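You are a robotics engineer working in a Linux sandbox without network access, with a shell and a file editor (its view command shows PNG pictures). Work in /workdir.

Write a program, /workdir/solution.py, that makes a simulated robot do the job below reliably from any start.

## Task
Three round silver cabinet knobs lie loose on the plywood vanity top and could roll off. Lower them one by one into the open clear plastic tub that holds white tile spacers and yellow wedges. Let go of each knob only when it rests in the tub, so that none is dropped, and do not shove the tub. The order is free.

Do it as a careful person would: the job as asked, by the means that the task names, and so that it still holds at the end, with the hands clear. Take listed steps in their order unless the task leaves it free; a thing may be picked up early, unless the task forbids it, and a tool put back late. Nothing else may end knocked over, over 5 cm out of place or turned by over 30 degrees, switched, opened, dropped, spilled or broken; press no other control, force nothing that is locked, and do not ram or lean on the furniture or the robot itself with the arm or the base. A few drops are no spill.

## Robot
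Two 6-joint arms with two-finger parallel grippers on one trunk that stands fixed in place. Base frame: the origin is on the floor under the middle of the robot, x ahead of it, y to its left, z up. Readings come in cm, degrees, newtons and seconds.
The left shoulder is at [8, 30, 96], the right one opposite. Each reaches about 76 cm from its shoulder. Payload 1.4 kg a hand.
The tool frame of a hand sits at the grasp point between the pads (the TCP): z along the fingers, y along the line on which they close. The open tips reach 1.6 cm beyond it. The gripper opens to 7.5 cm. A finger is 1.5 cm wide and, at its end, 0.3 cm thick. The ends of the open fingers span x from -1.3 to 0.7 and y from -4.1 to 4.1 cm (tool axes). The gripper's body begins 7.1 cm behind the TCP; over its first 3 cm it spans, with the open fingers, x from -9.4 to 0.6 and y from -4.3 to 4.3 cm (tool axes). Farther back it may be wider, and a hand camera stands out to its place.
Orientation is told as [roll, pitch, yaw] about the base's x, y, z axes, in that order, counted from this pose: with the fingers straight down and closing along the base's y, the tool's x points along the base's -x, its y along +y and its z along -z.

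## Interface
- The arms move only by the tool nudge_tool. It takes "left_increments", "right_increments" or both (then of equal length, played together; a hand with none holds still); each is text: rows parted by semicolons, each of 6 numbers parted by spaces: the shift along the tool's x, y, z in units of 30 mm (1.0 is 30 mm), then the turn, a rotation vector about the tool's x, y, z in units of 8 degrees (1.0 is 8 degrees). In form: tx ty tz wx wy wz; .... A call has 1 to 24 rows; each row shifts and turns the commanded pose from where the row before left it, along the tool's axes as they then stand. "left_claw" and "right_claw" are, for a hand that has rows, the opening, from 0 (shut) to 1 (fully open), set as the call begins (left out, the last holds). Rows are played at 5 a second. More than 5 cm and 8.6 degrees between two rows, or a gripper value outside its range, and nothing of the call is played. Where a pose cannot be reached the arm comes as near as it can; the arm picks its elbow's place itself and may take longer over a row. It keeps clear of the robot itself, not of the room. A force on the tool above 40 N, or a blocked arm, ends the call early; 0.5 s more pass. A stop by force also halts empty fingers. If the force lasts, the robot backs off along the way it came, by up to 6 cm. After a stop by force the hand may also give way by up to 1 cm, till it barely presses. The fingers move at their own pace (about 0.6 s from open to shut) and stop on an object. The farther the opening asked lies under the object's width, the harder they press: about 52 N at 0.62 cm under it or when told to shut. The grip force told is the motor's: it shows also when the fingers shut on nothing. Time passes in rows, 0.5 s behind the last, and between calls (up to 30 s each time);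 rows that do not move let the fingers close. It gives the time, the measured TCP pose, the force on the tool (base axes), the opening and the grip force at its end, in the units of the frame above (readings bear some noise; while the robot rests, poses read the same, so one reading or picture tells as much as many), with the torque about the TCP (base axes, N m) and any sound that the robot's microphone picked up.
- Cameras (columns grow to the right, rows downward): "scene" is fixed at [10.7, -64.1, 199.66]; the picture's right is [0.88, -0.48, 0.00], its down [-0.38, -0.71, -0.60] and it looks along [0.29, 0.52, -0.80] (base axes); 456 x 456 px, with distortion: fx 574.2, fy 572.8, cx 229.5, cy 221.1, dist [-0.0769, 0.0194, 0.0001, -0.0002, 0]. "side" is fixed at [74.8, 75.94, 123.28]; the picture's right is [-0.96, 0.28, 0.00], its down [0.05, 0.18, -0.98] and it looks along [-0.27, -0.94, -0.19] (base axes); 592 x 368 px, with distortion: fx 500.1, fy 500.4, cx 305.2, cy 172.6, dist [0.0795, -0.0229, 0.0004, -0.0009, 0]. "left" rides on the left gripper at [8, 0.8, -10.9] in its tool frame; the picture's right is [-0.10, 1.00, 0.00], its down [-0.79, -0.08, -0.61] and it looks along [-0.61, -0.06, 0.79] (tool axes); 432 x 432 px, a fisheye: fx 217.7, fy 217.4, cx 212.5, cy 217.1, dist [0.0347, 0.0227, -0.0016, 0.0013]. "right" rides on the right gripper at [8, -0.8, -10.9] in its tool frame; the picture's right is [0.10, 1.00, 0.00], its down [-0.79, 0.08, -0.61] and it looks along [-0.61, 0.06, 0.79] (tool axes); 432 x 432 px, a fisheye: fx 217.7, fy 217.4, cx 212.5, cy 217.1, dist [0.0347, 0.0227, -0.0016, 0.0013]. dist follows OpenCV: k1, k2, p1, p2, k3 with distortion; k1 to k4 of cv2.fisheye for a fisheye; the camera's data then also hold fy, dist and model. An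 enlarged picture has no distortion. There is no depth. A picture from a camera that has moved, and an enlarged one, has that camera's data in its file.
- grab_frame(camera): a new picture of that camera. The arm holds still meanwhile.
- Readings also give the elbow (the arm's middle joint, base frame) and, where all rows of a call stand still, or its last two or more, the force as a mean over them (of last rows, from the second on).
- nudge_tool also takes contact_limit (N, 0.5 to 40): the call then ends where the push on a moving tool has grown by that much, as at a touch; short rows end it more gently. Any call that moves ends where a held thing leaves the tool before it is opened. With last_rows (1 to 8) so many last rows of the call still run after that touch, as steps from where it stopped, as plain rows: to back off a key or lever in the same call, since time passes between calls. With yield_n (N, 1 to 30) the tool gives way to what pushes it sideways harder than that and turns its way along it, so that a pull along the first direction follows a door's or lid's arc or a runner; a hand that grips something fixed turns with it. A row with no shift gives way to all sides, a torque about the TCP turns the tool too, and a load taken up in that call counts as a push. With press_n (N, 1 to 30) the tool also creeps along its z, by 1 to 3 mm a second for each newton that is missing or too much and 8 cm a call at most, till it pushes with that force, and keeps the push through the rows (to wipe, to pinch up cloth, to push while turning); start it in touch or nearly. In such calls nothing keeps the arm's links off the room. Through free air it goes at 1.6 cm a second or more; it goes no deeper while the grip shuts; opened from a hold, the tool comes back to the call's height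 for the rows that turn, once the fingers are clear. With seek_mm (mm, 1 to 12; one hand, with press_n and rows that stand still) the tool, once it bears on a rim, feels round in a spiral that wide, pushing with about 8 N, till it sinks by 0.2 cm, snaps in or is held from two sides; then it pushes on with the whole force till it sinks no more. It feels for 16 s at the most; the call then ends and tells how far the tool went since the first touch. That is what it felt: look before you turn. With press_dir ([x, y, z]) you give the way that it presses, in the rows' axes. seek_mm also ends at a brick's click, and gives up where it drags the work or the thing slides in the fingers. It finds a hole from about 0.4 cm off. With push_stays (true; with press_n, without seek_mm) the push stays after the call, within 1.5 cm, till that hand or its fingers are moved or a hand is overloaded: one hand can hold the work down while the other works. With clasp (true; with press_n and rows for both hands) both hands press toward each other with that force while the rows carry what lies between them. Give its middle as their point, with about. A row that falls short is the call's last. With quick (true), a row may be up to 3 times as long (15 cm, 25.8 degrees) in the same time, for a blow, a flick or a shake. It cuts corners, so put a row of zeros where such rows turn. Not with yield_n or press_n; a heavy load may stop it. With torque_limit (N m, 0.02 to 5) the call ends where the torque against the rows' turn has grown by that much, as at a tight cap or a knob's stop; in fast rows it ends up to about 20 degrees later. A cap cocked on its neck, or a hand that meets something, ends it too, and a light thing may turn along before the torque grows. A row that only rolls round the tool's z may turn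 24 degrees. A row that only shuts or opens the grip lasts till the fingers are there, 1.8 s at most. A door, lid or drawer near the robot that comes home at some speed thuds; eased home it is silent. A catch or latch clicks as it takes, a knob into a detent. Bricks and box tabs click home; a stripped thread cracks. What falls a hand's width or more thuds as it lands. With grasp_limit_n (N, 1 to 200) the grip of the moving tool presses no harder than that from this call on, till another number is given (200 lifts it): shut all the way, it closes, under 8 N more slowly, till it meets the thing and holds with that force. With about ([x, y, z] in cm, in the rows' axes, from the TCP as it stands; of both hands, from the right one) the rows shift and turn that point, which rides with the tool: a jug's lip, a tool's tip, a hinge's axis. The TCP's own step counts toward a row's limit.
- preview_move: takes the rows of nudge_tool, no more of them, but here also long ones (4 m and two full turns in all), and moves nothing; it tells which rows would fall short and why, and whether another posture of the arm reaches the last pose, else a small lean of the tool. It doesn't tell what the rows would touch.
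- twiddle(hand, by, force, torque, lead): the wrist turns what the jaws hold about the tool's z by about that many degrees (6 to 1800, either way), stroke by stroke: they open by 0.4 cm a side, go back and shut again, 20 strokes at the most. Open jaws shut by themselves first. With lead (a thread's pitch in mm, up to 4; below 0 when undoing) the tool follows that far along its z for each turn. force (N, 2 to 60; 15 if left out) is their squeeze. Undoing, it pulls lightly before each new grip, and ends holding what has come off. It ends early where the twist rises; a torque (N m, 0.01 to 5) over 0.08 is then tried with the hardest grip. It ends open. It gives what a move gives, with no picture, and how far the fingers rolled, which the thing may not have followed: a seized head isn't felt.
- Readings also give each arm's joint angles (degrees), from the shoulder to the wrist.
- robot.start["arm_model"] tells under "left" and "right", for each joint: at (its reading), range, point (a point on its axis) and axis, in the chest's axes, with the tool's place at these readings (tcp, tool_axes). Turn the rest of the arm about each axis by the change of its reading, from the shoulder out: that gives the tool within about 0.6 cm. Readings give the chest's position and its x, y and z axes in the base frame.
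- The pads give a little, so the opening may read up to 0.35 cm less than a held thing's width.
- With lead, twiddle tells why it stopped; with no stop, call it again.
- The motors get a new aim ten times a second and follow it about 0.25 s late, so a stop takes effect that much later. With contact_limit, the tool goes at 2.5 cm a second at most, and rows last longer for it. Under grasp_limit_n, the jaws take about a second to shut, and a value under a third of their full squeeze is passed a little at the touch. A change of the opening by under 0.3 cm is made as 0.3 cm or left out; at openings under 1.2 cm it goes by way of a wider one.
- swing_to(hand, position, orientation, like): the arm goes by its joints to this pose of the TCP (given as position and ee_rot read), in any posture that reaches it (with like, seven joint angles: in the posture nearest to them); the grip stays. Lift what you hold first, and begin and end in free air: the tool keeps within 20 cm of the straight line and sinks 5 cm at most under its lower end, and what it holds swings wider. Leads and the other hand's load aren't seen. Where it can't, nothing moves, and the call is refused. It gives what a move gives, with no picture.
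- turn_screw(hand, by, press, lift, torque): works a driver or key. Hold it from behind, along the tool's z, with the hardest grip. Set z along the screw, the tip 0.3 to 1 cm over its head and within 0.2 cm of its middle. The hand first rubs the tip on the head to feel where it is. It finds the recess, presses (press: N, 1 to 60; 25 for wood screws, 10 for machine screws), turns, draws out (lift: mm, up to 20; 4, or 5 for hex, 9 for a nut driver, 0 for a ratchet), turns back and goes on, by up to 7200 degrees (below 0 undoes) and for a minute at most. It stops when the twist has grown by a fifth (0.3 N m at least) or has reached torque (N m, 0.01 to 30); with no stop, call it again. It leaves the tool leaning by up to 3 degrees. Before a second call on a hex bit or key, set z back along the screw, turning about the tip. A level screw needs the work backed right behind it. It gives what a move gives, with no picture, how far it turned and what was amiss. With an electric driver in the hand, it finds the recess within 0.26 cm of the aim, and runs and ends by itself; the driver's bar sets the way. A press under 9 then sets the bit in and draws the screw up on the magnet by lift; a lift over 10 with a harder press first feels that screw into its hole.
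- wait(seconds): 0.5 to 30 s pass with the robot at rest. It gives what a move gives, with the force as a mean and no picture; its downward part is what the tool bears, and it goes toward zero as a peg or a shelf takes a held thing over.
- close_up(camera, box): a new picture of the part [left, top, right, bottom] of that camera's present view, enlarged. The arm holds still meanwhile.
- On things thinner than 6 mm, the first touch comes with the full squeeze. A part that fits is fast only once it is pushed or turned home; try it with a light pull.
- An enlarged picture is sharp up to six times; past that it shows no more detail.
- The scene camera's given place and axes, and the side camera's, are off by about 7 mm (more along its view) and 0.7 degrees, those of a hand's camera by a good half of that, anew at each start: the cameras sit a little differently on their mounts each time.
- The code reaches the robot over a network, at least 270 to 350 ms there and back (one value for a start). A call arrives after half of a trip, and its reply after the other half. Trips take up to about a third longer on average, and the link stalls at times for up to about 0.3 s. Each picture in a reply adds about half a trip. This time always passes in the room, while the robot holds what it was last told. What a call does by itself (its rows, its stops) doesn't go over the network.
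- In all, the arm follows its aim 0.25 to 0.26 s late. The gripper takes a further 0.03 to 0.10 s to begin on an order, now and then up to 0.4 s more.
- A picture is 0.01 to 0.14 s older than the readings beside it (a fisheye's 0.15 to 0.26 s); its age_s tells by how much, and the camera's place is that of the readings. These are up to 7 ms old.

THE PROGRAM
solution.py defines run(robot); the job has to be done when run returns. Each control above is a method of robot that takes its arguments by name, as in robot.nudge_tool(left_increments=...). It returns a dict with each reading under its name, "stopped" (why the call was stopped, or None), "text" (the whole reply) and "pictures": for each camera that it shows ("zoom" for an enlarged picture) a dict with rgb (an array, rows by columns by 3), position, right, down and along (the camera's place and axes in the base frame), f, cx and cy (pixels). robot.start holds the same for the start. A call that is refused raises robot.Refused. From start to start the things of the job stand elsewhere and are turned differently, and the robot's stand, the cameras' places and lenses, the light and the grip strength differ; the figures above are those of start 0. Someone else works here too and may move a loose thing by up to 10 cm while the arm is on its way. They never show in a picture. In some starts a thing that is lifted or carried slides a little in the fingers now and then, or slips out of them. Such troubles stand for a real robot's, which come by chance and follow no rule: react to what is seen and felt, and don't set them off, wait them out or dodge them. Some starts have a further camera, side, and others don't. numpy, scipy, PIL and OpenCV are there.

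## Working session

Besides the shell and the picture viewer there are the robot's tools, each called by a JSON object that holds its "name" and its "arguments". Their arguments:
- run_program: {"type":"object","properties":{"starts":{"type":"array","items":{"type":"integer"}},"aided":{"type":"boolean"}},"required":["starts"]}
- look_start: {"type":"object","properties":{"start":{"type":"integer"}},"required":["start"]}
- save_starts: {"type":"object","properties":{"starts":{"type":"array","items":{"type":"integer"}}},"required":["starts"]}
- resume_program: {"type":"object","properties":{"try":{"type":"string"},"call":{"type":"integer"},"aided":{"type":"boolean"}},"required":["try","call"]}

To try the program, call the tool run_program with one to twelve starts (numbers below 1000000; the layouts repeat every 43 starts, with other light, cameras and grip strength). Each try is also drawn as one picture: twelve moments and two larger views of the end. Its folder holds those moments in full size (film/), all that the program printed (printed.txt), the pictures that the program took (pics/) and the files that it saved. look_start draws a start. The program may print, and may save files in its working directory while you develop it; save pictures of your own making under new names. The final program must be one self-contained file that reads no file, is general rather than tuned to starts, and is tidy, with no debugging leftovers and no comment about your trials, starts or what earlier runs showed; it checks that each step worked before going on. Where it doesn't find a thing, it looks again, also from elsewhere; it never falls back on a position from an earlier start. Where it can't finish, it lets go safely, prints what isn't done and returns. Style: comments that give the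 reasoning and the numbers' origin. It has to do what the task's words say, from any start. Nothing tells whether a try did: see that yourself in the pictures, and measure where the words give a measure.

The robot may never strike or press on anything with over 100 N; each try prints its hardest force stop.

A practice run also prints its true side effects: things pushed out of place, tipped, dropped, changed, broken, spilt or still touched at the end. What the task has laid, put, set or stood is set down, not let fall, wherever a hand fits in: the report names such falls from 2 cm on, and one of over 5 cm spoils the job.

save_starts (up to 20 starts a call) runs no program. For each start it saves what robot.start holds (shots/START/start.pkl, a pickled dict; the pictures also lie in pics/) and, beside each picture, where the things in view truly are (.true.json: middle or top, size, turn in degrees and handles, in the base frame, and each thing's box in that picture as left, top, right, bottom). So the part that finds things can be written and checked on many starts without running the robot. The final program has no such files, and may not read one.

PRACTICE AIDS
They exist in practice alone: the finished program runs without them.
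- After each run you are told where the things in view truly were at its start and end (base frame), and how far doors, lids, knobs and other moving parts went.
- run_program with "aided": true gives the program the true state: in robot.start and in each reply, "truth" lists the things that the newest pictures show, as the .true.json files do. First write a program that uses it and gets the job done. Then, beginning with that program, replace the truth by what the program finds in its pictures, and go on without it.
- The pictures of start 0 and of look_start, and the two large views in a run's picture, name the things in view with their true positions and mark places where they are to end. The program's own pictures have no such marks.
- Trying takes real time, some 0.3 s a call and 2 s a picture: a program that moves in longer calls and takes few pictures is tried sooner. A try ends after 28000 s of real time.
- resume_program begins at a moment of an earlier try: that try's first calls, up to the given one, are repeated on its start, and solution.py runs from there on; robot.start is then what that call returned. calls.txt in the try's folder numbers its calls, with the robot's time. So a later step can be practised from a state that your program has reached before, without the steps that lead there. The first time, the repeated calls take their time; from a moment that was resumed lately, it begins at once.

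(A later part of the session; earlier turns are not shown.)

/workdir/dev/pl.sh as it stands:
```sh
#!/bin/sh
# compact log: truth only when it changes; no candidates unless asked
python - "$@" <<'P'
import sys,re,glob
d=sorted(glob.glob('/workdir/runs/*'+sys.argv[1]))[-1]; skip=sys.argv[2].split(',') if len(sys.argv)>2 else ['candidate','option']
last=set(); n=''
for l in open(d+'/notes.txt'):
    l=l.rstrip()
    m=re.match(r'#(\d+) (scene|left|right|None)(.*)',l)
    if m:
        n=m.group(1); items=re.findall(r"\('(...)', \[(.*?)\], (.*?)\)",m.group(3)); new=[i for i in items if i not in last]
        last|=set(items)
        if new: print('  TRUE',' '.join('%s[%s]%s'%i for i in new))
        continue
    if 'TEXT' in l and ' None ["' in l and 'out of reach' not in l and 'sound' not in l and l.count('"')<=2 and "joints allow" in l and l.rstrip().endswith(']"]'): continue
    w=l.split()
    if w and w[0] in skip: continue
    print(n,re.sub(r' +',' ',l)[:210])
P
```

{"name": "run_program", "arguments": {"starts": [215,216,217,219,221,223,224,225,226,228,229,230], "aided": true}}

```text
start 215: the program ran to its end; ended at 372 s after 242 calls; force stops 0; side effects: none; picture: runs/053_start215/film.png
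truly, at the start (base frame, cm): cabinet knob middle [54.1, 18.9, 90.8], turned 76.0 degrees; clear plastic tub middle [66.5, 4.9, 93.5], turned -94.0 degrees; cabinet knob middle [46.7, -11.1, 90.8], turned -66.0 degrees; cabinet knob middle [52.0, -1.1, 90.8], turned 30.0 degrees; construction screw middle [50.9, -19.5, 90.4], turned -88.0 degrees; construction screw middle [50.9, -19.5, 91.2], turned 92.0 degrees; construction screw middle [50.9, -19.5, 92.0], turned -88.0 degrees; construction screw middle [52.0, -20.1, 90.4], turned 92.0 degrees; construction screw middle [50.9, -19.5, 92.8], turned 91.0 degrees; construction screw middle [52.0, -20.1, 91.2], turned -88.0 degrees; construction screw middle [52.0, -20.1, 92.0], turned 92.0 degrees; construction screw middle [50.9, -19.5, 93.6], turned -88.0 degrees; construction screw middle [52.0, -20.1, 92.8], turned -88.0 degrees; construction screw middle [52.0, -20.1, 93.6], turned 91.0 degrees; construction screw middle [53.0, -19.4, 90.4], turned -89.0 degrees; construction screw middle [53.0, -19.4, 92.0], turned -88.0 degrees
truly, at the end (base frame, cm): cabinet knob middle [66.3, 5.7, 93.6], turned 75.0 degrees; clear plastic tub middle [66.5, 4.9, 93.5], turned -94.0 degrees; cabinet knob middle [66.6, 1.7, 93.9], turned -40.0 degrees; cabinet knob middle [69.1, 4.4, 93.5], turned 64.0 degrees
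truly, parts that move: screw box lid turns from 0 (shut) to 168 (open) degrees: -0 at the start, -0 to -0 on the way, -0 at the end
Setback: a knob slipped out of the fingers.
Setback: a knob slipped out of the fingers.
3 of 3 knobs were set down in the tub.

start 216: the program ran to its end; ended at 261 s after 168 calls; force stops 0; side effects: none; picture: runs/053_start216/film.png
truly, at the start (base frame, cm): cabinet knob middle [56.1, 27.4, 90.8], turned 81.0 degrees; clear plastic tub middle [61.5, 0.7, 93.5], turned -90.0 degrees; cabinet knob middle [50.3, -3.7, 90.8], turned -38.0 degrees; cabinet knob middle [47.3, 20.5, 90.8], turned 98.0 degrees; construction screw middle [45.9, -19.5, 90.4], turned -88.0 degrees; construction screw middle [45.9, -19.5, 91.2], turned 92.0 degrees; construction screw middle [45.9, -19.5, 92.0], turned -88.0 degrees; construction screw middle [45.9, -19.5, 92.8], turned 91.0 degrees; construction screw middle [47.0, -20.1, 90.4], turned 92.0 degrees; construction screw middle [45.9, -19.5, 93.6], turned -88.0 degrees; construction screw middle [47.0, -20.1, 91.2], turned -88.0 degrees; construction screw middle [47.0, -20.1, 92.0], turned 92.0 degrees; construction screw middle [47.0, -20.1, 92.8], turned -88.0 degrees; construction screw middle [47.0, -20.1, 93.6], turned 91.0 degrees; construction screw middle [48.0, -19.4, 90.4], turned -89.0 degrees; construction screw middle [48.0, -19.4, 91.2], turned 92.0 degrees
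truly, at the end (base frame, cm): cabinet knob middle [61.5, -1.9, 93.9], turned 63.0 degrees; clear plastic tub middle [61.5, 0.7, 93.5], turned -90.0 degrees; cabinet knob middle [64.1, 0.5, 93.5], turned -47.0 degrees; cabinet knob middle [61.4, 2.6, 93.3], turned 103.0 degrees; construction screw middle [45.9, -19.5, 93.6], turned -88.0 degrees; bit holder middle [48.6, -21.5, 94.7], turned -88.0 degrees; construction screw middle [47.0, -20.1, 93.6], turned 91.0 degrees; construction screw middle [45.9, -19.5, 91.2], turned 92.0 degrees; construction screw middle [45.9, -19.5, 90.4], turned -88.0 degrees; construction screw middle [47.0, -20.1, 92.0], turned 92.0 degrees; construction screw middle [47.0, -20.1, 91.2], turned -88.0 degrees; construction screw middle [47.0, -20.1, 90.4], turned 92.0 degrees; screw box middle [48.5, -19.7, 98.0], turned -88.0 degrees; construction screw middle [48.0, -19.4, 93.6], turned -89.0 degrees; construction screw middle [49.0, -20.0, 93.6], turned 92.0 degrees; construction screw middle [49.0, -20.0, 92.8], turned -88.0 degrees
truly, parts that move: screw box lid turns from 0 (shut) to 168 (open) degrees: -0 at the start, -0 to -0 on the way, -0 at the end
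3 of 3 knobs were set down in the tub.

start 217: the program ran to its end; ended at 382 s after 237 calls; force stops 0; side effects: none; picture: runs/053_start217/film.png
truly, at the start (base frame, cm): cabinet knob middle [58.4, 26.0, 90.8], turned 142.0 degrees; clear plastic tub middle [61.2, 5.4, 93.5], turned 14.0 degrees; cabinet knob middle [47.2, -10.0, 90.8], turned 82.0 degrees; cabinet knob middle [49.2, 7.1, 90.8], turned 167.0 degrees; construction screw middle [45.9, -19.5, 90.4], turned -88.0 degrees; construction screw middle [45.9, -19.5, 91.2], turned 92.0 degrees; construction screw middle [45.9, -19.5, 92.0], turned -88.0 degrees; construction screw middle [45.9, -19.5, 92.8], turned 91.0 degrees; construction screw middle [47.0, -20.1, 90.4], turned 92.0 degrees; construction screw middle [45.9, -19.5, 93.6], turned -88.0 degrees; construction screw middle [47.0, -20.1, 91.2], turned -88.0 degrees; construction screw middle [47.0, -20.1, 92.0], turned 92.0 degrees; construction screw middle [47.0, -20.1, 92.8], turned -88.0 degrees; construction screw middle [47.0, -20.1, 93.6], turned 91.0 degrees; construction screw middle [48.0, -19.4, 90.4], turned -89.0 degrees; construction screw middle [48.0, -19.4, 91.2], turned 92.0 degrees
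truly, at the end (base frame, cm): cabinet knob middle [64.0, 6.3, 93.9], turned 144.0 degrees; clear plastic tub middle [61.2, 5.4, 93.5], turned 13.0 degrees; cabinet knob middle [60.6, 7.9, 93.5], turned 176.0 degrees; cabinet knob middle [62.7, 3.3, 93.4], turned -77.0 degrees; construction screw middle [45.9, -19.5, 93.6], turned -88.0 degrees; construction screw middle [47.0, -20.1, 93.6], turned 91.0 degrees; bit holder middle [48.6, -21.5, 94.7], turned -88.0 degrees; screw box middle [48.5, -19.7, 98.0], turned -88.0 degrees; construction screw middle [48.0, -19.4, 93.6], turned -89.0 degrees; construction screw middle [49.0, -20.0, 93.6], turned 92.0 degrees; screw box lid middle [48.5, -19.7, 107.3], turned to -0.0 degrees (shut 0.0, open 168.0); construction screw middle [50.0, -19.3, 93.6], turned -88.0 degrees; construction screw middle [51.1, -19.9, 93.6], turned 92.0 degrees
truly, parts that move: screw box lid turns from 0 (shut) to 168 (open) degrees: -0 at the start, -0 to -0 on the way, -0 at the end
Setback: a knob slipped out of the fingers.
Setback: a knob slipped out of the fingers.
3 of 3 knobs were set down in the tub.

start 219: the program ran to its end; ended at 396 s after 230 calls; force stops 0; side effects: none; picture: runs/053_start219/film.png
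truly, at the start (base frame, cm): cabinet knob middle [51.5, 26.7, 90.8], turned 65.0 degrees; clear plastic tub middle [54.1, -3.4, 93.5], turned -60.0 degrees; cabinet knob middle [39.5, -9.0, 90.8], turned -176.0 degrees; cabinet knob middle [47.0, 15.2, 90.8], turned -141.0 degrees; construction screw middle [40.9, -19.5, 90.4], turned -88.0 degrees; construction screw middle [40.9, -19.5, 91.2], turned 92.0 degrees; construction screw middle [42.0, -20.1, 90.4], turned 92.0 degrees; construction screw middle [40.9, -19.5, 92.0], turned -88.0 degrees; construction screw middle [42.0, -20.1, 91.2], turned -88.0 degrees; construction screw middle [42.0, -20.1, 92.0], turned 92.0 degrees; construction screw middle [40.9, -19.5, 92.8], turned 91.0 degrees; construction screw middle [42.0, -20.1, 92.8], turned -88.0 degrees; construction screw middle [40.9, -19.5, 93.6], turned -88.0 degrees; construction screw middle [42.0, -20.1, 93.6], turned 91.0 degrees; bit holder middle [43.6, -21.5, 94.7], turned -88.0 degrees; construction screw middle [43.0, -19.4, 91.2], turned 92.0 degrees
truly, at the end (base frame, cm): cabinet knob middle [55.2, -5.4, 93.8], turned 10.0 degrees; clear plastic tub middle [54.1, -3.4, 93.5], turned -60.0 degrees; cabinet knob middle [55.1, -1.0, 93.7], turned -76.0 degrees; cabinet knob middle [51.6, -4.4, 93.6], turned -173.0 degrees; bit holder middle [43.6, -21.5, 94.7], turned -88.0 degrees; construction screw middle [40.9, -19.5, 93.6], turned -88.0 degrees; construction screw middle [40.9, -19.5, 92.8], turned 91.0 degrees; construction screw middle [42.0, -20.1, 93.6], turned 91.0 degrees; construction screw middle [40.9, -19.5, 92.0], turned -88.0 degrees; construction screw middle [42.0, -20.1, 92.8], turned -88.0 degrees; construction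 screw middle [40.9, -19.5, 91.2], turned 92.0 degrees; construction screw middle [42.0, -20.1, 91.2], turned -88.0 degrees; construction screw middle [40.9, -19.5, 90.4], turned -88.0 degrees; screw box middle [43.5, -19.7, 98.0], turned -88.0 degrees; construction screw middle [43.0, -19.4, 93.6], turned -89.0 degrees; construction screw middle [43.0, -19.4, 92.8], turned 92.0 degrees
truly, parts that move: left chest top drawer slides from 0 (shut) to 412 (open) mm: 0 at the start, 0 to 0 on the way, 0 at the end; screw box lid turns from 0 (shut) to 168 (open) degrees: -0 at the start, -0 to -0 on the way, -0 at the end
Setback: the knob may have been moved.
Setback: the fingers did not close squarely on the knob.
3 of 3 knobs were set down in the tub.

start 221: the program ran to its end; ended at 508 s after 334 calls; force stops 0; side effects: none; picture: runs/053_start221/film.png
truly, at the start (base frame, cm): cabinet knob middle [56.9, 24.5, 90.8], turned -23.0 degrees; clear plastic tub middle [66.4, -0.1, 93.5], turned -77.0 degrees; cabinet knob middle [53.6, -7.6, 90.8], turned -135.0 degrees; cabinet knob middle [48.6, 18.8, 90.8], turned 131.0 degrees; construction screw middle [50.9, -19.5, 90.4], turned -88.0 degrees; construction screw middle [50.9, -19.5, 91.2], turned 92.0 degrees; construction screw middle [50.9, -19.5, 92.0], turned -88.0 degrees; construction screw middle [52.0, -20.1, 90.4], turned 92.0 degrees; construction screw middle [50.9, -19.5, 92.8], turned 91.0 degrees; construction screw middle [52.0, -20.1, 91.2], turned -88.0 degrees; construction screw middle [52.0, -20.1, 92.0], turned 92.0 degrees; construction screw middle [50.9, -19.5, 93.6], turned -88.0 degrees; construction screw middle [52.0, -20.1, 92.8], turned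 -88.0 degrees; construction screw middle [52.0, -20.1, 93.6], turned 91.0 degrees; construction screw middle [53.0, -19.4, 90.4], turned -89.0 degrees; construction screw middle [53.0, -19.4, 91.2], turned 92.0 degrees
truly, at the end (base frame, cm): cabinet knob middle [66.9, 0.1, 93.5], turned -59.0 degrees; clear plastic tub middle [66.4, -0.1, 93.5], turned -77.0 degrees; cabinet knob middle [70.0, -0.1, 93.6], turned -124.0 degrees; cabinet knob middle [68.2, 3.2, 93.8], turned 118.0 degrees
truly, parts that move: screw box lid turns from 0 (shut) to 168 (open) degrees: -0 at the start, -0 to -0 on the way, -0 at the end; left chest top drawer slides from 0 (shut) to 412 (open) mm: 0 at the start, 0 to 0 on the way, 0 at the end
3 of 3 knobs were set down in the tub.

start 223: the program ran to its end; ended at 300 s after 182 calls; force stops 0; side effects: none; picture: runs/053_start223/film.png
truly, at the start (base frame, cm): cabinet knob middle [43.8, 33.9, 90.8], turned -117.0 degrees; clear plastic tub middle [59.7, 6.2, 93.5], turned 47.0 degrees; cabinet knob middle [44.2, -4.3, 90.8], turned 9.0 degrees; cabinet knob middle [41.9, 10.3, 90.8], turned 125.0 degrees; construction screw middle [45.9, -14.5, 90.4], turned -88.0 degrees; construction screw middle [45.9, -14.5, 91.2], turned 92.0 degrees; construction screw middle [45.9, -14.5, 92.0], turned -88.0 degrees; construction screw middle [45.9, -14.5, 92.8], turned 91.0 degrees; construction screw middle [47.0, -15.1, 90.4], turned 92.0 degrees; construction screw middle [47.0, -15.1, 91.2], turned -88.0 degrees; construction screw middle [45.9, -14.5, 93.6], turned -88.0 degrees; construction screw middle [47.0, -15.1, 92.0], turned 92.0 degrees; construction screw middle [47.0,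 -15.1, 92.8], turned -88.0 degrees; construction screw middle [47.0, -15.1, 93.6], turned 91.0 degrees; bit holder middle [48.6, -16.5, 94.7], turned -88.0 degrees; construction screw middle [48.0, -14.4, 93.6], turned -89.0 degrees
truly, at the end (base frame, cm): cabinet knob middle [62.1, 2.6, 93.7], turned -161.0 degrees; clear plastic tub middle [59.7, 6.2, 93.5], turned 47.0 degrees; cabinet knob middle [57.8, 6.7, 93.6], turned 26.0 degrees; cabinet knob middle [61.9, 8.2, 93.9], turned 105.0 degrees; construction screw middle [45.9, -14.5, 93.6], turned -88.0 degrees; construction screw middle [45.9, -14.5, 92.8], turned 91.0 degrees; bit holder middle [48.6, -16.5, 94.7], turned -88.0 degrees; construction screw middle [45.9, -14.5, 92.0], turned -88.0 degrees
truly, parts that move: screw box lid turns from 0 (shut) to 168 (open) degrees: -0 at the start, -0 to -0 on the way, -0 at the end; left chest top drawer slides from 0 (shut) to 412 (open) mm: 0 at the start, 0 to 0 on the way, 0 at the end
3 of 3 knobs were set down in the tub.

start 224: the program ran to its end; ended at 362 s after 231 calls; force stops 0; side effects: none; picture: runs/053_start224/film.png
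truly, at the start (base frame, cm): cabinet knob middle [59.9, 15.5, 90.8], turned 156.0 degrees; clear plastic tub middle [63.0, -2.4, 93.5], turned -2.0 degrees; cabinet knob middle [49.8, -15.5, 90.8], turned -10.0 degrees; cabinet knob middle [41.1, 3.1, 90.8], turned -2.0 degrees; construction screw middle [45.9, -24.5, 90.4], turned -88.0 degrees; construction screw middle [45.9, -24.5, 91.2], turned 92.0 degrees; construction screw middle [45.9, -24.5, 92.0], turned -88.0 degrees; construction screw middle [45.9, -24.5, 92.8], turned 91.0 degrees; construction screw middle [47.0, -25.1, 90.4], turned 92.0 degrees; construction screw middle [45.9, -24.5, 93.6], turned -88.0 degrees; construction screw middle [47.0, -25.1, 91.2], turned -88.0 degrees; construction screw middle [47.0, -25.1, 92.0], turned 92.0 degrees; construction screw middle [47.0, -25.1, 92.8], turned -88.0 degrees; construction screw middle [47.0, -25.1, 93.6], turned 91.0 degrees; construction screw middle [48.0, -24.4, 90.4], turned -89.0 degrees; construction screw middle [48.0, -24.4, 91.2], turned 92.0 degrees
truly, at the end (base frame, cm): cabinet knob middle [66.1, -2.5, 93.9], turned 149.0 degrees; clear plastic tub middle [63.0, -2.4, 93.5], turned -2.0 degrees; cabinet knob middle [64.2, 0.4, 93.6], turned 66.0 degrees; cabinet knob middle [63.1, -4.1, 93.7], turned -41.0 degrees; construction screw middle [45.9, -24.5, 93.6], turned -88.0 degrees; construction screw middle [45.9, -24.5, 92.8], turned 91.0 degrees; construction screw middle [45.9, -24.5, 92.0], turned -88.0 degrees; construction screw middle [45.9, -24.5, 91.2], turned 92.0 degrees; construction screw middle [47.0, -25.1, 93.6], turned 91.0 degrees; construction screw middle [45.9, -24.5, 90.4], turned -88.0 degrees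; construction screw middle [47.0, -25.1, 92.8], turned -88.0 degrees; construction screw middle [47.0, -25.1, 92.0], turned 92.0 degrees; bit holder middle [48.6, -26.5, 94.7], turned -88.0 degrees; construction screw middle [47.0, -25.1, 91.2], turned -88.0 degrees; construction screw middle [47.0, -25.1, 90.4], turned 92.0 degrees; screw box middle [48.5, -24.7, 98.0], turned -88.0 degrees
truly, parts that move: left chest top drawer slides from 0 (shut) to 412 (open) mm: 0 at the start, 0 to 0 on the way, 0 at the end; screw box lid turns from 0 (shut) to 168 (open) degrees: -0 at the start, -0 to -0 on the way, -0 at the end
Setback: the knob is not where it was.
Setback: a knob slipped out of the fingers.
3 of 3 knobs were set down in the tub.

start 225: the program ran to its end; ended at 351 s after 212 calls; force stops 0; side effects: none; picture: runs/053_start225/film.png
truly, at the start (base frame, cm): cabinet knob middle [56.1, 14.7, 90.8], turned 154.0 degrees; clear plastic tub middle [55.8, 1.8, 93.5], turned -104.0 degrees; cabinet knob middle [43.6, -14.0, 90.8], turned -5.0 degrees; cabinet knob middle [50.4, 13.2, 90.8], turned -89.0 degrees; construction screw middle [40.9, -24.5, 90.4], turned -88.0 degrees; construction screw middle [40.9, -24.5, 91.2], turned 92.0 degrees; construction screw middle [40.9, -24.5, 92.0], turned -88.0 degrees; construction screw middle [42.0, -25.1, 90.4], turned 92.0 degrees; construction screw middle [40.9, -24.5, 92.8], turned 91.0 degrees; construction screw middle [42.0, -25.1, 91.2], turned -88.0 degrees; construction screw middle [42.0, -25.1, 92.0], turned 92.0 degrees; construction screw middle [40.9, -24.5, 93.6], turned -88.0 degrees; construction screw middle [42.0, -25.1, 92.8], turned -88.0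 degrees; construction screw middle [42.0, -25.1, 93.6], turned 91.0 degrees; construction screw middle [43.0, -24.4, 90.4], turned -89.0 degrees; bit holder middle [43.6, -26.5, 94.7], turned -88.0 degrees
truly, at the end (base frame, cm): cabinet knob middle [55.1, -1.5, 94.0], turned 168.0 degrees; clear plastic tub middle [55.8, 1.8, 93.5], turned -104.0 degrees; cabinet knob middle [58.9, 1.8, 93.6], turned 53.0 degrees; cabinet knob middle [55.2, 2.7, 93.7], turned -37.0 degrees; construction screw middle [40.9, -24.5, 93.6], turned -88.0 degrees; construction screw middle [40.9, -24.5, 92.8], turned 91.0 degrees; construction screw middle [40.9, -24.5, 92.0], turned -88.0 degrees; bit holder middle [43.6, -26.5, 94.7], turned -88.0 degrees; construction screw middle [40.9, -24.5, 91.2], turned 92.0 degrees; construction screw middle [42.0, -25.1, 92.8], turned -88.0 degrees; construction screw middle [40.9, -24.5, 90.4], turned -88.0 degrees; construction screw middle [42.0, -25.1, 91.2], turned -88.0 degrees; construction screw middle [42.0, -25.1, 90.4], turned 92.0 degrees; screw box middle [43.5, -24.7, 98.0], turned -88.0 degrees; construction screw middle [43.0, -24.4, 93.6], turned -89.0 degrees; construction screw middle [43.0, -24.4, 92.8], turned 92.0 degrees
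truly, parts that move: screw box lid turns from 0 (shut) to 168 (open) degrees: -0 at the start, -0 to -0 on the way, -0 at the end
3 of 3 knobs were set down in the tub.

start 226: the program ran to its end; ended at 312 s after 186 calls; force stops 0; side effects: none; picture: runs/053_start226/film.png
truly, at the start (base frame, cm): cabinet knob middle [38.9, 11.8, 90.8], turned 74.0 degrees; clear plastic tub middle [56.5, 0.7, 93.5], turned -90.0 degrees; cabinet knob middle [42.5, -9.8, 90.8], turned 99.0 degrees; cabinet knob middle [45.6, 6.8, 90.8], turned -155.0 degrees; construction screw middle [40.9, -19.5, 90.4], turned -88.0 degrees; construction screw middle [40.9, -19.5, 91.2], turned 92.0 degrees; construction screw middle [42.0, -20.1, 90.4], turned 92.0 degrees; construction screw middle [40.9, -19.5, 92.0], turned -88.0 degrees; construction screw middle [42.0, -20.1, 91.2], turned -88.0 degrees; construction screw middle [42.0, -20.1, 92.0], turned 92.0 degrees; construction screw middle [40.9, -19.5, 92.8], turned 91.0 degrees; construction screw middle [42.0, -20.1, 92.8], turned -88.0 degrees; construction screw middle [40.9, -19.5, 93.6], turned -88.0 degrees; construction screw middle [42.0, -20.1, 93.6], turned 91.0 degrees; bit holder middle [43.6, -21.5, 94.7], turned -88.0 degrees; construction screw middle [43.0, -19.4, 90.4], turned -89.0 degrees
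truly, at the end (base frame, cm): cabinet knob middle [59.7, 1.5, 93.7], turned 30.0 degrees; clear plastic tub middle [56.5, 0.7, 93.5], turned -90.0 degrees; cabinet knob middle [55.9, 1.5, 93.7], turned -175.0 degrees; cabinet knob middle [56.4, -2.3, 93.9], turned 157.0 degrees; bit holder middle [43.6, -21.5, 94.7], turned -88.0 degrees; construction screw middle [40.9, -19.5, 93.6], turned -88.0 degrees; construction screw middle [40.9, -19.5, 92.8], turned 91.0 degrees; construction screw middle [42.0, -20.1, 93.6], turned 91.0 degrees; construction screw middle [40.9, -19.5, 92.0], turned -88.0 degrees; construction screw middle [42.0, -20.1, 92.8], turned -88.0 degrees; construction screw middle [40.9, -19.5, 90.4], turned -88.0 degrees; screw box middle [43.5, -19.7, 98.0], turned -88.0 degrees; construction screw middle [43.0, -19.4, 93.6], turned -89.0 degrees; construction screw middle [43.0, -19.4, 92.8], turned 92.0 degrees; construction screw middle [43.0, -19.4, 92.0], turned -88.0 degrees; construction screw middle [44.0, -20.0, 93.6], turned 92.0 degrees
truly, parts that move: screw box lid turns from 0 (shut) to 168 (open) degrees: -0 at the start, -0 to -0 on the way, -0 at the end
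3 of 3 knobs were set down in the tub.

start 228: the program ran to its end; ended at 341 s after 215 calls; force stops 0; side effects: none; picture: runs/053_start228/film.png
truly, at the start (base frame, cm): cabinet knob middle [63.6, 17.9, 90.8], turned -30.0 degrees; clear plastic tub middle [64.0, -1.2, 93.5], turned -58.0 degrees; cabinet knob middle [54.5, -16.2, 90.8], turned -177.0 degrees; cabinet knob middle [46.1, 0.2, 90.8], turned -62.0 degrees; construction screw middle [50.9, -24.5, 90.4], turned -88.0 degrees; construction screw middle [50.9, -24.5, 91.2], turned 92.0 degrees; construction screw middle [50.9, -24.5, 92.0], turned -88.0 degrees; construction screw middle [50.9, -24.5, 92.8], turned 91.0 degrees; construction screw middle [50.9, -24.5, 93.6], turned -88.0 degrees; construction screw middle [52.0, -25.1, 90.4], turned 92.0 degrees; construction screw middle [52.0, -25.1, 91.2], turned -88.0 degrees; construction screw middle [52.0, -25.1, 92.0], turned 92.0 degrees; construction screw middle [52.0, -25.1, 92.8], turned -88.0 degrees; construction screw middle [52.0, -25.1, 93.6], turned 91.0 degrees; construction screw middle [53.0, -24.4, 90.4], turned -89.0 degrees; construction screw middle [53.0, -24.4, 91.2], turned 92.0 degrees
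truly, at the end (base frame, cm): cabinet knob middle [62.6, -3.7, 93.4], turned -80.0 degrees; clear plastic tub middle [64.0, -1.2, 93.5], turned -58.0 degrees; cabinet knob middle [65.9, -4.6, 94.0], turned -166.0 degrees; cabinet knob middle [65.8, 0.8, 93.6], turned -63.0 degrees; construction screw middle [50.9, -24.5, 93.6], turned -88.0 degrees; construction screw middle [50.9, -24.5, 92.8], turned 91.0 degrees; construction screw middle [50.9, -24.5, 92.0], turned -88.0 degrees; construction screw middle [50.9, -24.5, 91.2], turned 92.0 degrees; construction screw middle [50.9, -24.5, 90.4], turned -88.0 degrees; construction screw middle [52.0, -25.1, 93.6], turned 91.0 degrees; construction screw middle [52.0, -25.1, 92.8], turned -88.0 degrees; construction screw middle [52.0, -25.1, 91.2], turned -88.0 degrees; bit holder middle [53.6, -26.5, 94.7], turned -88.0 degrees; construction screw middle [52.0, -25.1, 90.4], turned 92.0 degrees; construction screw middle [53.0, -24.4, 93.6], turned -89.0 degrees; construction screw middle [53.0, -24.4, 92.0], turned -88.0 degrees
truly, parts that move: screw box lid turns from 0 (shut) to 168 (open) degrees: -0 at the start, -0 to -0 on the way, -0 at the end
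Setback: the grip was too poor to carry the knob.
3 of 3 knobs were set down in the tub.

start 229: the program ran to its end; ended at 387 s after 253 calls; force stops 0; side effects: none; picture: runs/053_start229/film.png
truly, at the start (base frame, cm): cabinet knob middle [60.3, 14.8, 90.8], turned -42.0 degrees; clear plastic tub middle [62.8, -15.2, 93.5], turned -5.0 degrees; cabinet knob middle [48.2, 1.2, 90.8], turned 7.0 degrees; cabinet knob middle [47.1, 8.2, 90.8], turned 46.0 degrees; construction screw middle [45.9, -24.5, 90.4], turned -88.0 degrees; construction screw middle [45.9, -24.5, 91.2], turned 92.0 degrees; construction screw middle [45.9, -24.5, 92.0], turned -88.0 degrees; construction screw middle [45.9, -24.5, 92.8], turned 91.0 degrees; construction screw middle [47.0, -25.1, 90.4], turned 92.0 degrees; construction screw middle [45.9, -24.5, 93.6], turned -88.0 degrees; construction screw middle [47.0, -25.1, 91.2], turned -88.0 degrees; construction screw middle [47.0, -25.1, 92.0], turned 92.0 degrees; construction screw middle [47.0, -25.1, 92.8], turned -88.0 degrees; construction screw middle [47.0, -25.1, 93.6], turned 91.0 degrees; construction screw middle [48.0, -24.4, 90.4], turned -89.0 degrees; construction screw middle [48.0, -24.4, 91.2], turned 92.0 degrees
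truly, at the end (base frame, cm): cabinet knob middle [62.8, -17.8, 93.6], turned -81.0 degrees; clear plastic tub middle [62.8, -15.2, 93.5], turned -5.0 degrees; cabinet knob middle [65.7, -15.5, 93.9], turned -42.0 degrees; cabinet knob middle [63.1, -13.2, 93.6], turned 6.0 degrees; construction screw middle [45.9, -24.5, 93.6], turned -88.0 degrees; construction screw middle [45.9, -24.5, 92.8], turned 91.0 degrees; construction screw middle [45.9, -24.5, 92.0], turned -88.0 degrees; construction screw middle [45.9, -24.5, 91.2], turned 92.0 degrees; construction screw middle [47.0, -25.1, 93.6], turned 91.0 degrees; construction screw middle [47.0, -25.1, 92.8], turned -88.0 degrees; construction screw middle [45.9, -24.5, 90.4], turned -88.0 degrees; bit holder middle [48.6, -26.5, 94.7], turned -88.0 degrees; construction screw middle [47.0, -25.1, 92.0], turned 92.0 degrees; construction screw middle [47.0, -25.1, 91.2], turned -88.0 degrees; construction screw middle [47.0, -25.1, 90.4], turned 92.0 degrees; screw box middle [48.5, -24.7, 98.0], turned -88.0 degrees
truly, parts that move: left chest top drawer slides from 0 (shut) to 412 (open) mm: 0 at the start, 0 to 0 on the way, 0 at the end; screw box lid turns from 0 (shut) to 168 (open) degrees: -0 at the start, -0 to -0 on the way, -0 at the end
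3 of 3 knobs were set down in the tub.

start 230: the program ran to its end; ended at 293 s after 173 calls; force stops 0; side effects: none; picture: runs/053_start230/film.png
truly, at the start (base frame, cm): cabinet knob middle [41.9, 8.0, 90.8], turned 34.0 degrees; clear plastic tub middle [59.7, -0.3, 93.5], turned -88.0 degrees; cabinet knob middle [48.4, -7.3, 90.8], turned -78.0 degrees; cabinet knob middle [58.1, 12.3, 90.8], turned -26.0 degrees; construction screw middle [45.9, -19.5, 90.4], turned -88.0 degrees; construction screw middle [45.9, -19.5, 91.2], turned 92.0 degrees; construction screw middle [45.9, -19.5, 92.0], turned -88.0 degrees; construction screw middle [45.9, -19.5, 92.8], turned 91.0 degrees; construction screw middle [45.9, -19.5, 93.6], turned -88.0 degrees; construction screw middle [47.0, -20.1, 92.0], turned 92.0 degrees; construction screw middle [47.0, -20.1, 92.8], turned -88.0 degrees; construction screw middle [47.0, -20.1, 93.6], turned 91.0 degrees; construction screw middle [48.0, -19.4, 90.4], turned -89.0 degrees; construction screw middle [48.0, -19.4, 92.0], turned -88.0 degrees; construction screw middle [48.0, -19.4, 92.8], turned 92.0 degrees; bit holder middle [48.6, -21.5, 94.7], turned -88.0 degrees
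truly, at the end (base frame, cm): cabinet knob middle [58.9, 0.5, 93.7], turned 60.0 degrees; clear plastic tub middle [59.7, -0.3, 93.5], turned -88.0 degrees; cabinet knob middle [62.9, -0.2, 93.7], turned -78.0 degrees; cabinet knob middle [59.9, -3.1, 93.9], turned -24.0 degrees; construction screw middle [45.9, -19.5, 93.6], turned -88.0 degrees; construction screw middle [45.9, -19.5, 92.8], turned 91.0 degrees; construction screw middle [45.9, -19.5, 92.0], turned -88.0 degrees; construction screw middle [45.9, -19.5, 91.2], turned 92.0 degrees; bit holder middle [48.6, -21.5, 94.7], turned -88.0 degrees; construction screw middle [47.0, -20.1, 92.8], turned -88.0 degrees; construction screw middle [45.9, -19.5, 90.4], turned -88.0 degrees; screw box middle [48.5, -19.7, 98.0], turned -88.0 degrees; construction screw middle [48.0, -19.4, 93.6], turned -89.0 degrees; construction screw middle [48.0, -19.4, 92.8], turned 92.0 degrees; construction screw middle [48.0, -19.4, 92.0], turned -88.0 degrees; screw box lid middle [48.5, -19.7, 107.3], turned to -0.0 degrees (shut 0.0, open 168.0)
truly, parts that move: screw box lid turns from 0 (shut) to 168 (open) degrees: -0 at the start, -0 to -0 on the way, -0 at the end; left chest top drawer slides from 0 (shut) to 412 (open) mm: 0 at the start, 0 to 0 on the way, 0 at the end
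3 of 3 knobs were set down in the tub.
```

```bash
cd /workdir && for r in 053_start215 053_start217; do echo == $r; dev/pl.sh $r candidate,option,learnt,tub,drop | grep -n -i -B7 -A3 "left the tool\|slipped" | cut -c1-200 | head -70; done
```

```text
== 053_start215
69-86  rim [-0.31 0.2 -0.06] [-0.17 -0.17 0.15] [-0.09 0.32 -0.74]
70-86  shut 3.08
71-86  shut 3.04
72-  TRUE cab[54.0, 18.8, 92.1]1
73-90  held [-0.3 0. -0.09] 0.32 0.45 3.04
74-90  ways <[ 47. -10.78 89.6 ] yaw-0 ax[ 0. -0.]> [('left', None, -0.27), ('right', None, -inf), ('left', 1, -inf), ('right', 1, -0.52)]
75-90  via left <[ 57.02 12.63 102.79] h-23 t58.6>
76:90 #91 TEXT 138.9 stopped in row 5 (left hand): the held thing left the tool; the commanded pose is now the measured one ['stopped in row 5 (left hand): the held thing left the tool; the commanded 
77:90 >> Setback: a knob slipped out of the fingers.
78-90  via left <[18. 50.78 96.1 ] h60 t5.0>
79-  TRUE cab[55.6, 17.9, 90.8]0
80-94  box <[ 53.5 -19.5 89.6] yaw95 ax[0. 0.]> 0.58
--
95-113  rim [-0.31 0.07 -0.03] [-0.16 0.05 0.17] [-0.15 0.23 -1.11]
96-113  shut 2.87
97-113  shut 2.83
98-  TRUE cab[46.6, -11.2, 92.9]2
99-118  held [-0.3 -0. -0.09] 0.36 0.35 2.83
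100-118  ways <[55.95 17.95 89.6 ] yaw0 ax[0. 0.]> [('left', None, -0.16), ('right', None, -inf), ('left', 2, -inf), ('right', 0, -inf)]
101-118  via left <[ 51.9 1.78 102.75] h-23 t57.1>
102:118 #119 TEXT 184.4 stopped in row 4 (left hand): the held thing left the tool; the commanded pose is now the measured one ['stopped in row 4 (left hand): the held thing left the tool; the command
103:118 >> Setback: a knob slipped out of the fingers.
104-118  via left <[18. 50.78 96.1 ] h60 t5.0>
105-  TRUE cab[47.3, -9.6, 90.8]0
106-123  box <[ 53.5 -19.5 89.6] yaw95 ax[0. 0.]> 0.59
== 053_start217
69-84  rim [-0.32 0.06 -0.03] [-0.18 -0.07 0.17] [ 0.07 0.08 -0.65]
70-84  shut 2.92
71-84  shut 2.86
72-  TRUE cab[49.1, 7.0, 92.1]1
73-89  held [-0.28 0. -0.06] 0.35 0.39 2.86
74-89  ways <[47.7 -9.03 89.6 ] yaw0 ax[0. 0.]> [('left', None, 0.6), ('right', None, -0.4), ('left', 0, -inf), ('right', 1, -1.4)]
75-89  via left <[ 49.06 2.44 102.64] h-14 t52.9>
76:89 #90 TEXT 144.8 stopped in row 7 (left hand): the held thing left the tool; the commanded pose is now the measured one ['stopped in row 7 (left hand): the held thing left the tool; the commanded 
77:89 >> Setback: a knob slipped out of the fingers.
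78-89  via left <[17.99 50.78 96.1 ] h60 t5.0>
79-  TRUE cab[51.1, -3.0, 90.7]109
80-93  box <[ 48.75 -19. 89.6 ] yaw95 ax[0. 0.]> 0.71
--
144-  TRUE cab[47.0, -9.8, 91.8]5
145-  TRUE cab[47.1, -10.0, 91.0]1
146-  TRUE cab[47.5, -10.2, 90.8]0
147-  TRUE cab[47.5, -10.2, 90.9]0
148-169  held [ 1.14 0.11 -0.29] 1.01 0.17 2.86
149-169  held [0.81 0.46 0.29] 17.72 0.18 2.86
150-169  via left <[ 48.3 -1.64 102.66] h-78 t47.5>
151:169 #170 TEXT 272.8 stopped in row 1 (left hand): the held thing left the tool; the commanded pose is now the measured one ['stopped in row 1 (left hand): the held thing left the tool; the command
152:169 >> Setback: a knob slipped out of the fingers.
153-169  via left <[17.99 50.78 96.1 ] h60 t5.0>
154-175  box <[ 48.75 -19. 89.6 ] yaw95 ax[0. 0.]> 0.71
155-176  stayed 80.38 0.00
```

```bash
cd /workdir && dev/pl.sh 053_start217 candidate,option,learnt,tub,drop | sed -n 125,185p | cut -c1-220; sed -n 160,172p runs/053_start217/calls.txt | cut -c1-200
```

```text
141  look 0
141  via left <[ 57.27 13.19 104.98] h-6 t52.2>
141  via left <[17.99 50.78 96.1 ] h60 t5.0>
145  box <[ 48.75 -19. 89.6 ] yaw95 ax[0. 0.]> 0.71
146  stayed 80.50 0.00
147  ways <[47.7 -9.04 89.6 ] yaw0 ax[0. 0.]> [('left', None, 0.45), ('right', None, -1.07), ('left', 0, -inf), ('right', 1, -1.4)]
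147  task <[47.7 -9.04 89.6 ] yaw0 ax[0. 0.]> left None [0. 2.4 2.88] 0 59.28
147  pick left <[47.7 -9.04 89.6 ] h-81 t45.0> 1.81
147  pick left <[47.7 -9.04 89.6 ] h-81 t45.0> 1.81
147  via left <[48. -9.26 95.6 ] h-77 t49.6>
151  sight left <[47.59 -9.3 89.61] yaw0 ax[-2.1 1.9]> 0.61 <[48.26 -8.98 96.12] h-76 t50.0>
152  sight left <[47.7 -9.06 89.58] yaw0 ax[-0.4 0.2]> 0.60 <[48.54 -8.9 96.09] h-77 t48.1>
152  pick left <[47.66 -9.04 89.6 ] h-81 t45.0> 1.81
154  sight left <[47.62 -9.15 89.66] yaw0 ax[-0.2 0.1]> 0.57 <[47.8 -9.15 92.61] h-78 t47.1>
157  sight left <[47.62 -9.17 89.55] yaw0 ax[-0. 0.2]> 0.51 <[47.59 -9.25 91.37] h-79 t46.1>
161  sight left <[47.67 -9.15 89.57] yaw0 ax[-0.2 -0. ]> 0.43 <[47.54 -9.15 89.71] h-80 t44.9>
161  rim [-0.2 0.13 -0.17] [-0.14 -0. 0.14] [-0.27 0.08 -1.05]
161  shut 2.89
161  shut 2.86
  TRUE cab[47.0, -9.8, 91.8]5
  TRUE cab[47.1, -10.0, 91.0]1
  TRUE cab[47.5, -10.2, 90.8]0
  TRUE cab[47.5, -10.2, 90.9]0
169  held [ 1.14 0.11 -0.29] 1.01 0.17 2.86
169  held [0.81 0.46 0.29] 17.72 0.18 2.86
169  via left <[ 48.3 -1.64 102.66] h-78 t47.5>
169 #170 TEXT 272.8 stopped in row 1 (left hand): the held thing left the tool; the commanded pose is now the measured one ['stopped in row 1 (left hand): the held thing left the tool; the commanded pose is now the
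169 >> Setback: a knob slipped out of the fingers.
169  via left <[17.99 50.78 96.1 ] h60 t5.0>
175  box <[ 48.75 -19. 89.6 ] yaw95 ax[0. 0.]> 0.71
176  stayed 80.38 0.00
177  ways <[48.05 -9.2 89.6 ] yaw0 ax[0. 0.]> [('left', None, 0.56), ('right', None, -1.07), ('left', 0, -inf), ('right', 0, -inf)]
177  task <[48.05 -9.2 89.6 ] yaw0 ax[0. 0.]> left None [0. 2.4 2.88] 1 59.28
177  pick left <[48.05 -9.2 89.6 ] h-80 t45.0> 1.81
177  pick left <[48.05 -9.2 89.6 ] h-80 t45.0> 1.81
177  via left <[48.35 -9.42 95.6 ] h-77 t49.6>
182  sight left <[47.95 -9.24 89.65] yaw0 ax[ 0.2 -0. ]> 0.55 <[48.4 -9.01 96.06] h-75 t49.8>
183  sight left <[48.06 -9.19 89.61] yaw0 ax[ 0. -0.1]> 0.56 <[48.5 -8.98 96.02] h-75 t49.9>
183  pick left <[48.06 -9.2 89.6 ] h-80 t45.0> 1.81
186  sight left <[48.05 -9.28 89.6 ] yaw0 ax[0.3 0. ]> 0.56 <[48.18 -9.48 93.02] h-78 t47.5>
189  sight left <[48.15 -9.18 89.59] yaw0 ax[-0.1 0. ]> 0.59 <[48.05 -9.39 91.31] h-79 t46.2>
194  sight left <[48.24 -9.15 89.6 ] yaw0 ax[-0.2 0.2]> 0.46 <[48.05 -9.22 89.75] h-80 t45.0>
194  rim [-0.15 0.19 -0.21] [-0.18 -0.07 0.14] [-0.01 0.12 -0.72]
194  shut 2.86
194  shut 2.81
  TRUE cab[47.4, -10.1, 92.1]1
200  held [-0.22 -0.01 -0.12] 0.37 0.38 2.81
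200  via left <[48.18 -9.21 94.12] h-78 t47.8>
200  via left <[ 50.66 1.67 100.63] h12 t47.5>
200  via left <[ 53.28 7.06 100.63] h12 t47.5>
  TRUE cab[52.0, 5.9, 101.3]4
206  held [-0.2 -0. -0.13] 0.62 0.33 2.81
207  via left <[ 53.18 7.07 102.65] h15 t50.0>
207  via left <[ 61.16 8.7 100.65] h12 t47.5>
  TRUE cab[59.7, 7.5, 102.3]6
  TRUE cab[60.4, 7.8, 98.5]4
  TRUE cab[60.6, 7.9, 97.4]4
217  held [-0.19 0. -0.14] 0.24 0.33 2.81
217  lower [61.35 8.82 96.26] [ 0.17 0.01 -0.36] 3.56 0.00
217  lower [61.33 8.82 94.99] [ 0.18 0.01 -0.08] 2.28 -0.01
217  lower [61.31 8.87 94.43] [ 0.2 -0.03 -0.29] 1.72 -0.00
160 258.5 s nudge_tool
161 258.8 s close_up
162 261.8 s nudge_tool
163 263.2 s nudge_tool
164 264.8 s nudge_tool
165 266.1 s nudge_tool
166 266.4 s close_up
167 266.9 s close_up
168 267.4 s close_up
169 268.0 s close_up
170 272.8 s nudge_tool
171 274.5 s nudge_tool
172 279.1 s nudge_tool
```

```bash
cd /workdir && sed -n 290,430p src/e_job.py
```

```text
            arm.doubt = ARM_DOUBT
        if apart(nearest, seen) > 2 and count_near(knob, self.visits, 1) == 1:
            # So great an error may as well be a knob that has been moved since.
            if match_knob(self.scene.close_up(nearest.place(KNOB_MIDDLE), 7), [nearest], 0.5)[1] < KNOB_MATCH:
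                raise Setback("the knob may have been moved")
        arm.learn(seen, nearest)
        note("learnt", arm.offset, np.degrees(Rotation.from_matrix(arm.twist).as_rotvec()))
        for other in self.arms:
            if other.doubt == SCENE_DOUBT:
                other.offset, other.doubt = arm.offset * [1, 1, 0], 2.5

    def plan_pick(self, arm, knob, axes):
        plan = plan_pick(arm, self.room, knob, axes)
        note("pick", arm.name, plan.hand, plan.score)
        if not np.isfinite(plan.score):
            raise Setback("the knob is out of this arm's reach after all")
        return plan

    def approach(self, arm, knob, axes=None):
        """Bring the open fingers down on either side of the knob."""
        arm.open(PICK_OPENING)
        hover = self.plan_pick(arm, knob, axes).hover
        lookout = plan_lookout(arm, self.room, hover, (0, 3, 6, 9))
        if not np.allclose(lookout.at, hover.at):
            self.travel(arm, lookout)
            self.align_with_scene(arm, knob)
        for attempt in range(3):
            plan = self.plan_pick(arm, knob, axes)
            if attempt and np.linalg.norm(plan.hover.at - arm.hand.at) < 3 and plan.hover.angle_to(arm.hand) < 10:
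                break
            self.travel(arm, plan.hover)
            if attempt == 0:
                self.align_with_scene(arm, knob)
            self.sight_knob(arm, knob, arm.doubt + 2.5)
        # At half the height the tips are still above the knob, and its place is seen to a millimetre.
        self.hover_over(arm, knob, grip_pose(knob, plan.hand.axes).towards(plan.hover, 0.5))
        self.straddle(arm, knob, plan.hand.axes)

    def hover_over(self, arm, knob, goal):
        arm.move(goal)
        arm.settle(np.r_[goal.at[:2], arm.hand.at[2]], 0.25)
        self.sight_knob(arm, knob, 1.2)

    def straddle(self, arm, knob, axes):
        """Set the fingertips down beside the knob. They don't slide on the vanity, so they aim from above it."""
        for _ in range(4):
            self.hover_over(arm, knob, arm.linkage.raised(grip_pose(knob, axes), 1.2))
            goal = grip_pose(knob, axes)
            arm.move(goal)
            arm.settle(goal.at, 0.22)
            self.sight_knob(arm, knob, 1.0)
            note("rim", grip_point(arm.hand.inverse() @ knob), arm.hand.at - grip_pose(knob, axes).at, arm.lead)
            if on_pads(arm.hand.inverse() @ knob):
                return
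        raise Setback("the fingers did not get round the knob")

    def push(self, arm, knob, push):
        self.approach(arm, knob, push.axes)
        for stroke in range(push.strokes):
            if stroke:
                self.straddle(arm, knob, push.axes)
            arm.settle(arm.hand.at + 0.25 * UP, 0.15)  # or the fingertips would stick on the vanity
            touch = arm.hand.at + (PICK_OPENING - KNOB_WIDTH) / 2 * push.way
            goal = touch + STROKE * push.way
            arm.shift(goal - arm.hand.at)
            arm.settle(goal, 0.5)
            knob.at = knob.at + max((arm.hand.at - touch) @ push.way, 0) * push.way
            self.sight_knob(arm, knob, 1.8)
        arm.move(grip_pose(knob, push.axes))

    def sight_held(self, arm):
        """Measure how the knob sits in the fingers; it may have slid, swung square to the pads, or rolled."""
        knob, closing = arm.hand @ arm.held, arm.hand.axes[:, 1]
        likely = [np.zeros(3)]
        if endwise(arm.held):
            likely.append(np.cross(knob.axes[:, 2], closing) * np.sign(knob.axes[:, 2] @ closing))
        # Its rings look alike, so a roll (by 0.3 radians here) is believed only where nothing else matches.
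        rolls = [0.3 * side * axis for axis in (closing, np.cross(closing, UP)) for side in (1, -1)]
        view = arm.close_up(knob.place(KNOB_MIDDLE), 3.2)
        # The fingers hide part of the outline, so less of a match will do where the knob is likely to be.
        for turns, least in ((likely, 0.8 * KNOB_MATCH), (rolls, 1.1 * KNOB_MATCH)):
            guesses = [knob.turned_about(grip_point(knob, arm.hand.axes), spun(turn)) for turn in turns]
            seen, quality = match_knob(view, guesses, 0.8, (0.95, 1.0, 1.05))
            held = arm.hand.inverse() @ seen
            note("held", grip_point(held), np.degrees(np.arccos(seen.axes[:, 2] @ knob.axes[:, 2])), quality, arm.width)
            if quality > least and abs(grip_point(held)[1]) < 0.3:
                arm.held = held
                return

    def pick(self, arm, knob):
        self.approach(arm, knob)
        arm.shut(SOFT_GRIP)
        note("shut", arm.width)
        # The pads give 0.05 cm more under the firm grip. More than that, and a low rim is creeping off them.
        least = arm.width - 0.09 if stands(knob) else 0

        def holds(held):
            return arm.width > least and right_width(held, arm.width)

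        if holds(arm.hand.inverse() @ knob):
            arm.shut(FIRM_GRIP)
            note("shut", arm.width)
        if not holds(arm.hand.inverse() @ knob):
            arm.open(PICK_OPENING)
            raise Setback("the fingers did not close squarely on the knob")
        arm.held = arm.hand.inverse() @ knob
        self.origin = arm.linkage.raised(arm.hand, 5).moved(self.room.berth(arm.hand.at))
        self.room.loose.remove(knob)
        self.rise(arm, 2)
        self.sight_held(arm)
        if not holds(arm.held) or not on_pads(arm.held, 0.15):
            raise Setback("the grip was too poor to carry the knob")

    # Setting it down

    def descend(self, arm, floor):
        """Lower the held knob until it bears on something, and tell its height over the floor then.

        The force readings are too coarse to feel a touch, and the stretched arm wavers up and down by
        half a centimetre. But fore and aft it is steady, until a touch bends the soft wrist."""
        ahead = unit(arm.hand.axes[:, 2] * [1, 1, 0])
        leads = []
        while True:
            gap = lowest_point(arm.hand @ arm.held) - floor
            leads.append(arm.lead @ ahead)
            creep = np.median(leads) - leads[-1]
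            note("lower", arm.hand.at, arm.lead, gap, creep)
            if gap < -2:  # deeper than the spacers give
                return np.inf
            # Where no touch is expected yet it takes a clearer sign, and where one is overdue a fainter one.
            if creep > CREEP * np.interp(gap, [-0.2, 0.6], [0.4, 1.6]) or arm.lead[2] < -STALL:
                return gap
            arm.shift(-np.clip(gap / 3, 0.2, 1.0) * UP)

    def set_back(self, arm):
        """Put the held knob down on the vanity, straight below."""
        self.descend(arm, TOP)
        self.room.loose.append(resting(arm.hand @ arm.held))
        arm.open(PICK_OPENING)

    def sight_tub(self, arm):
```

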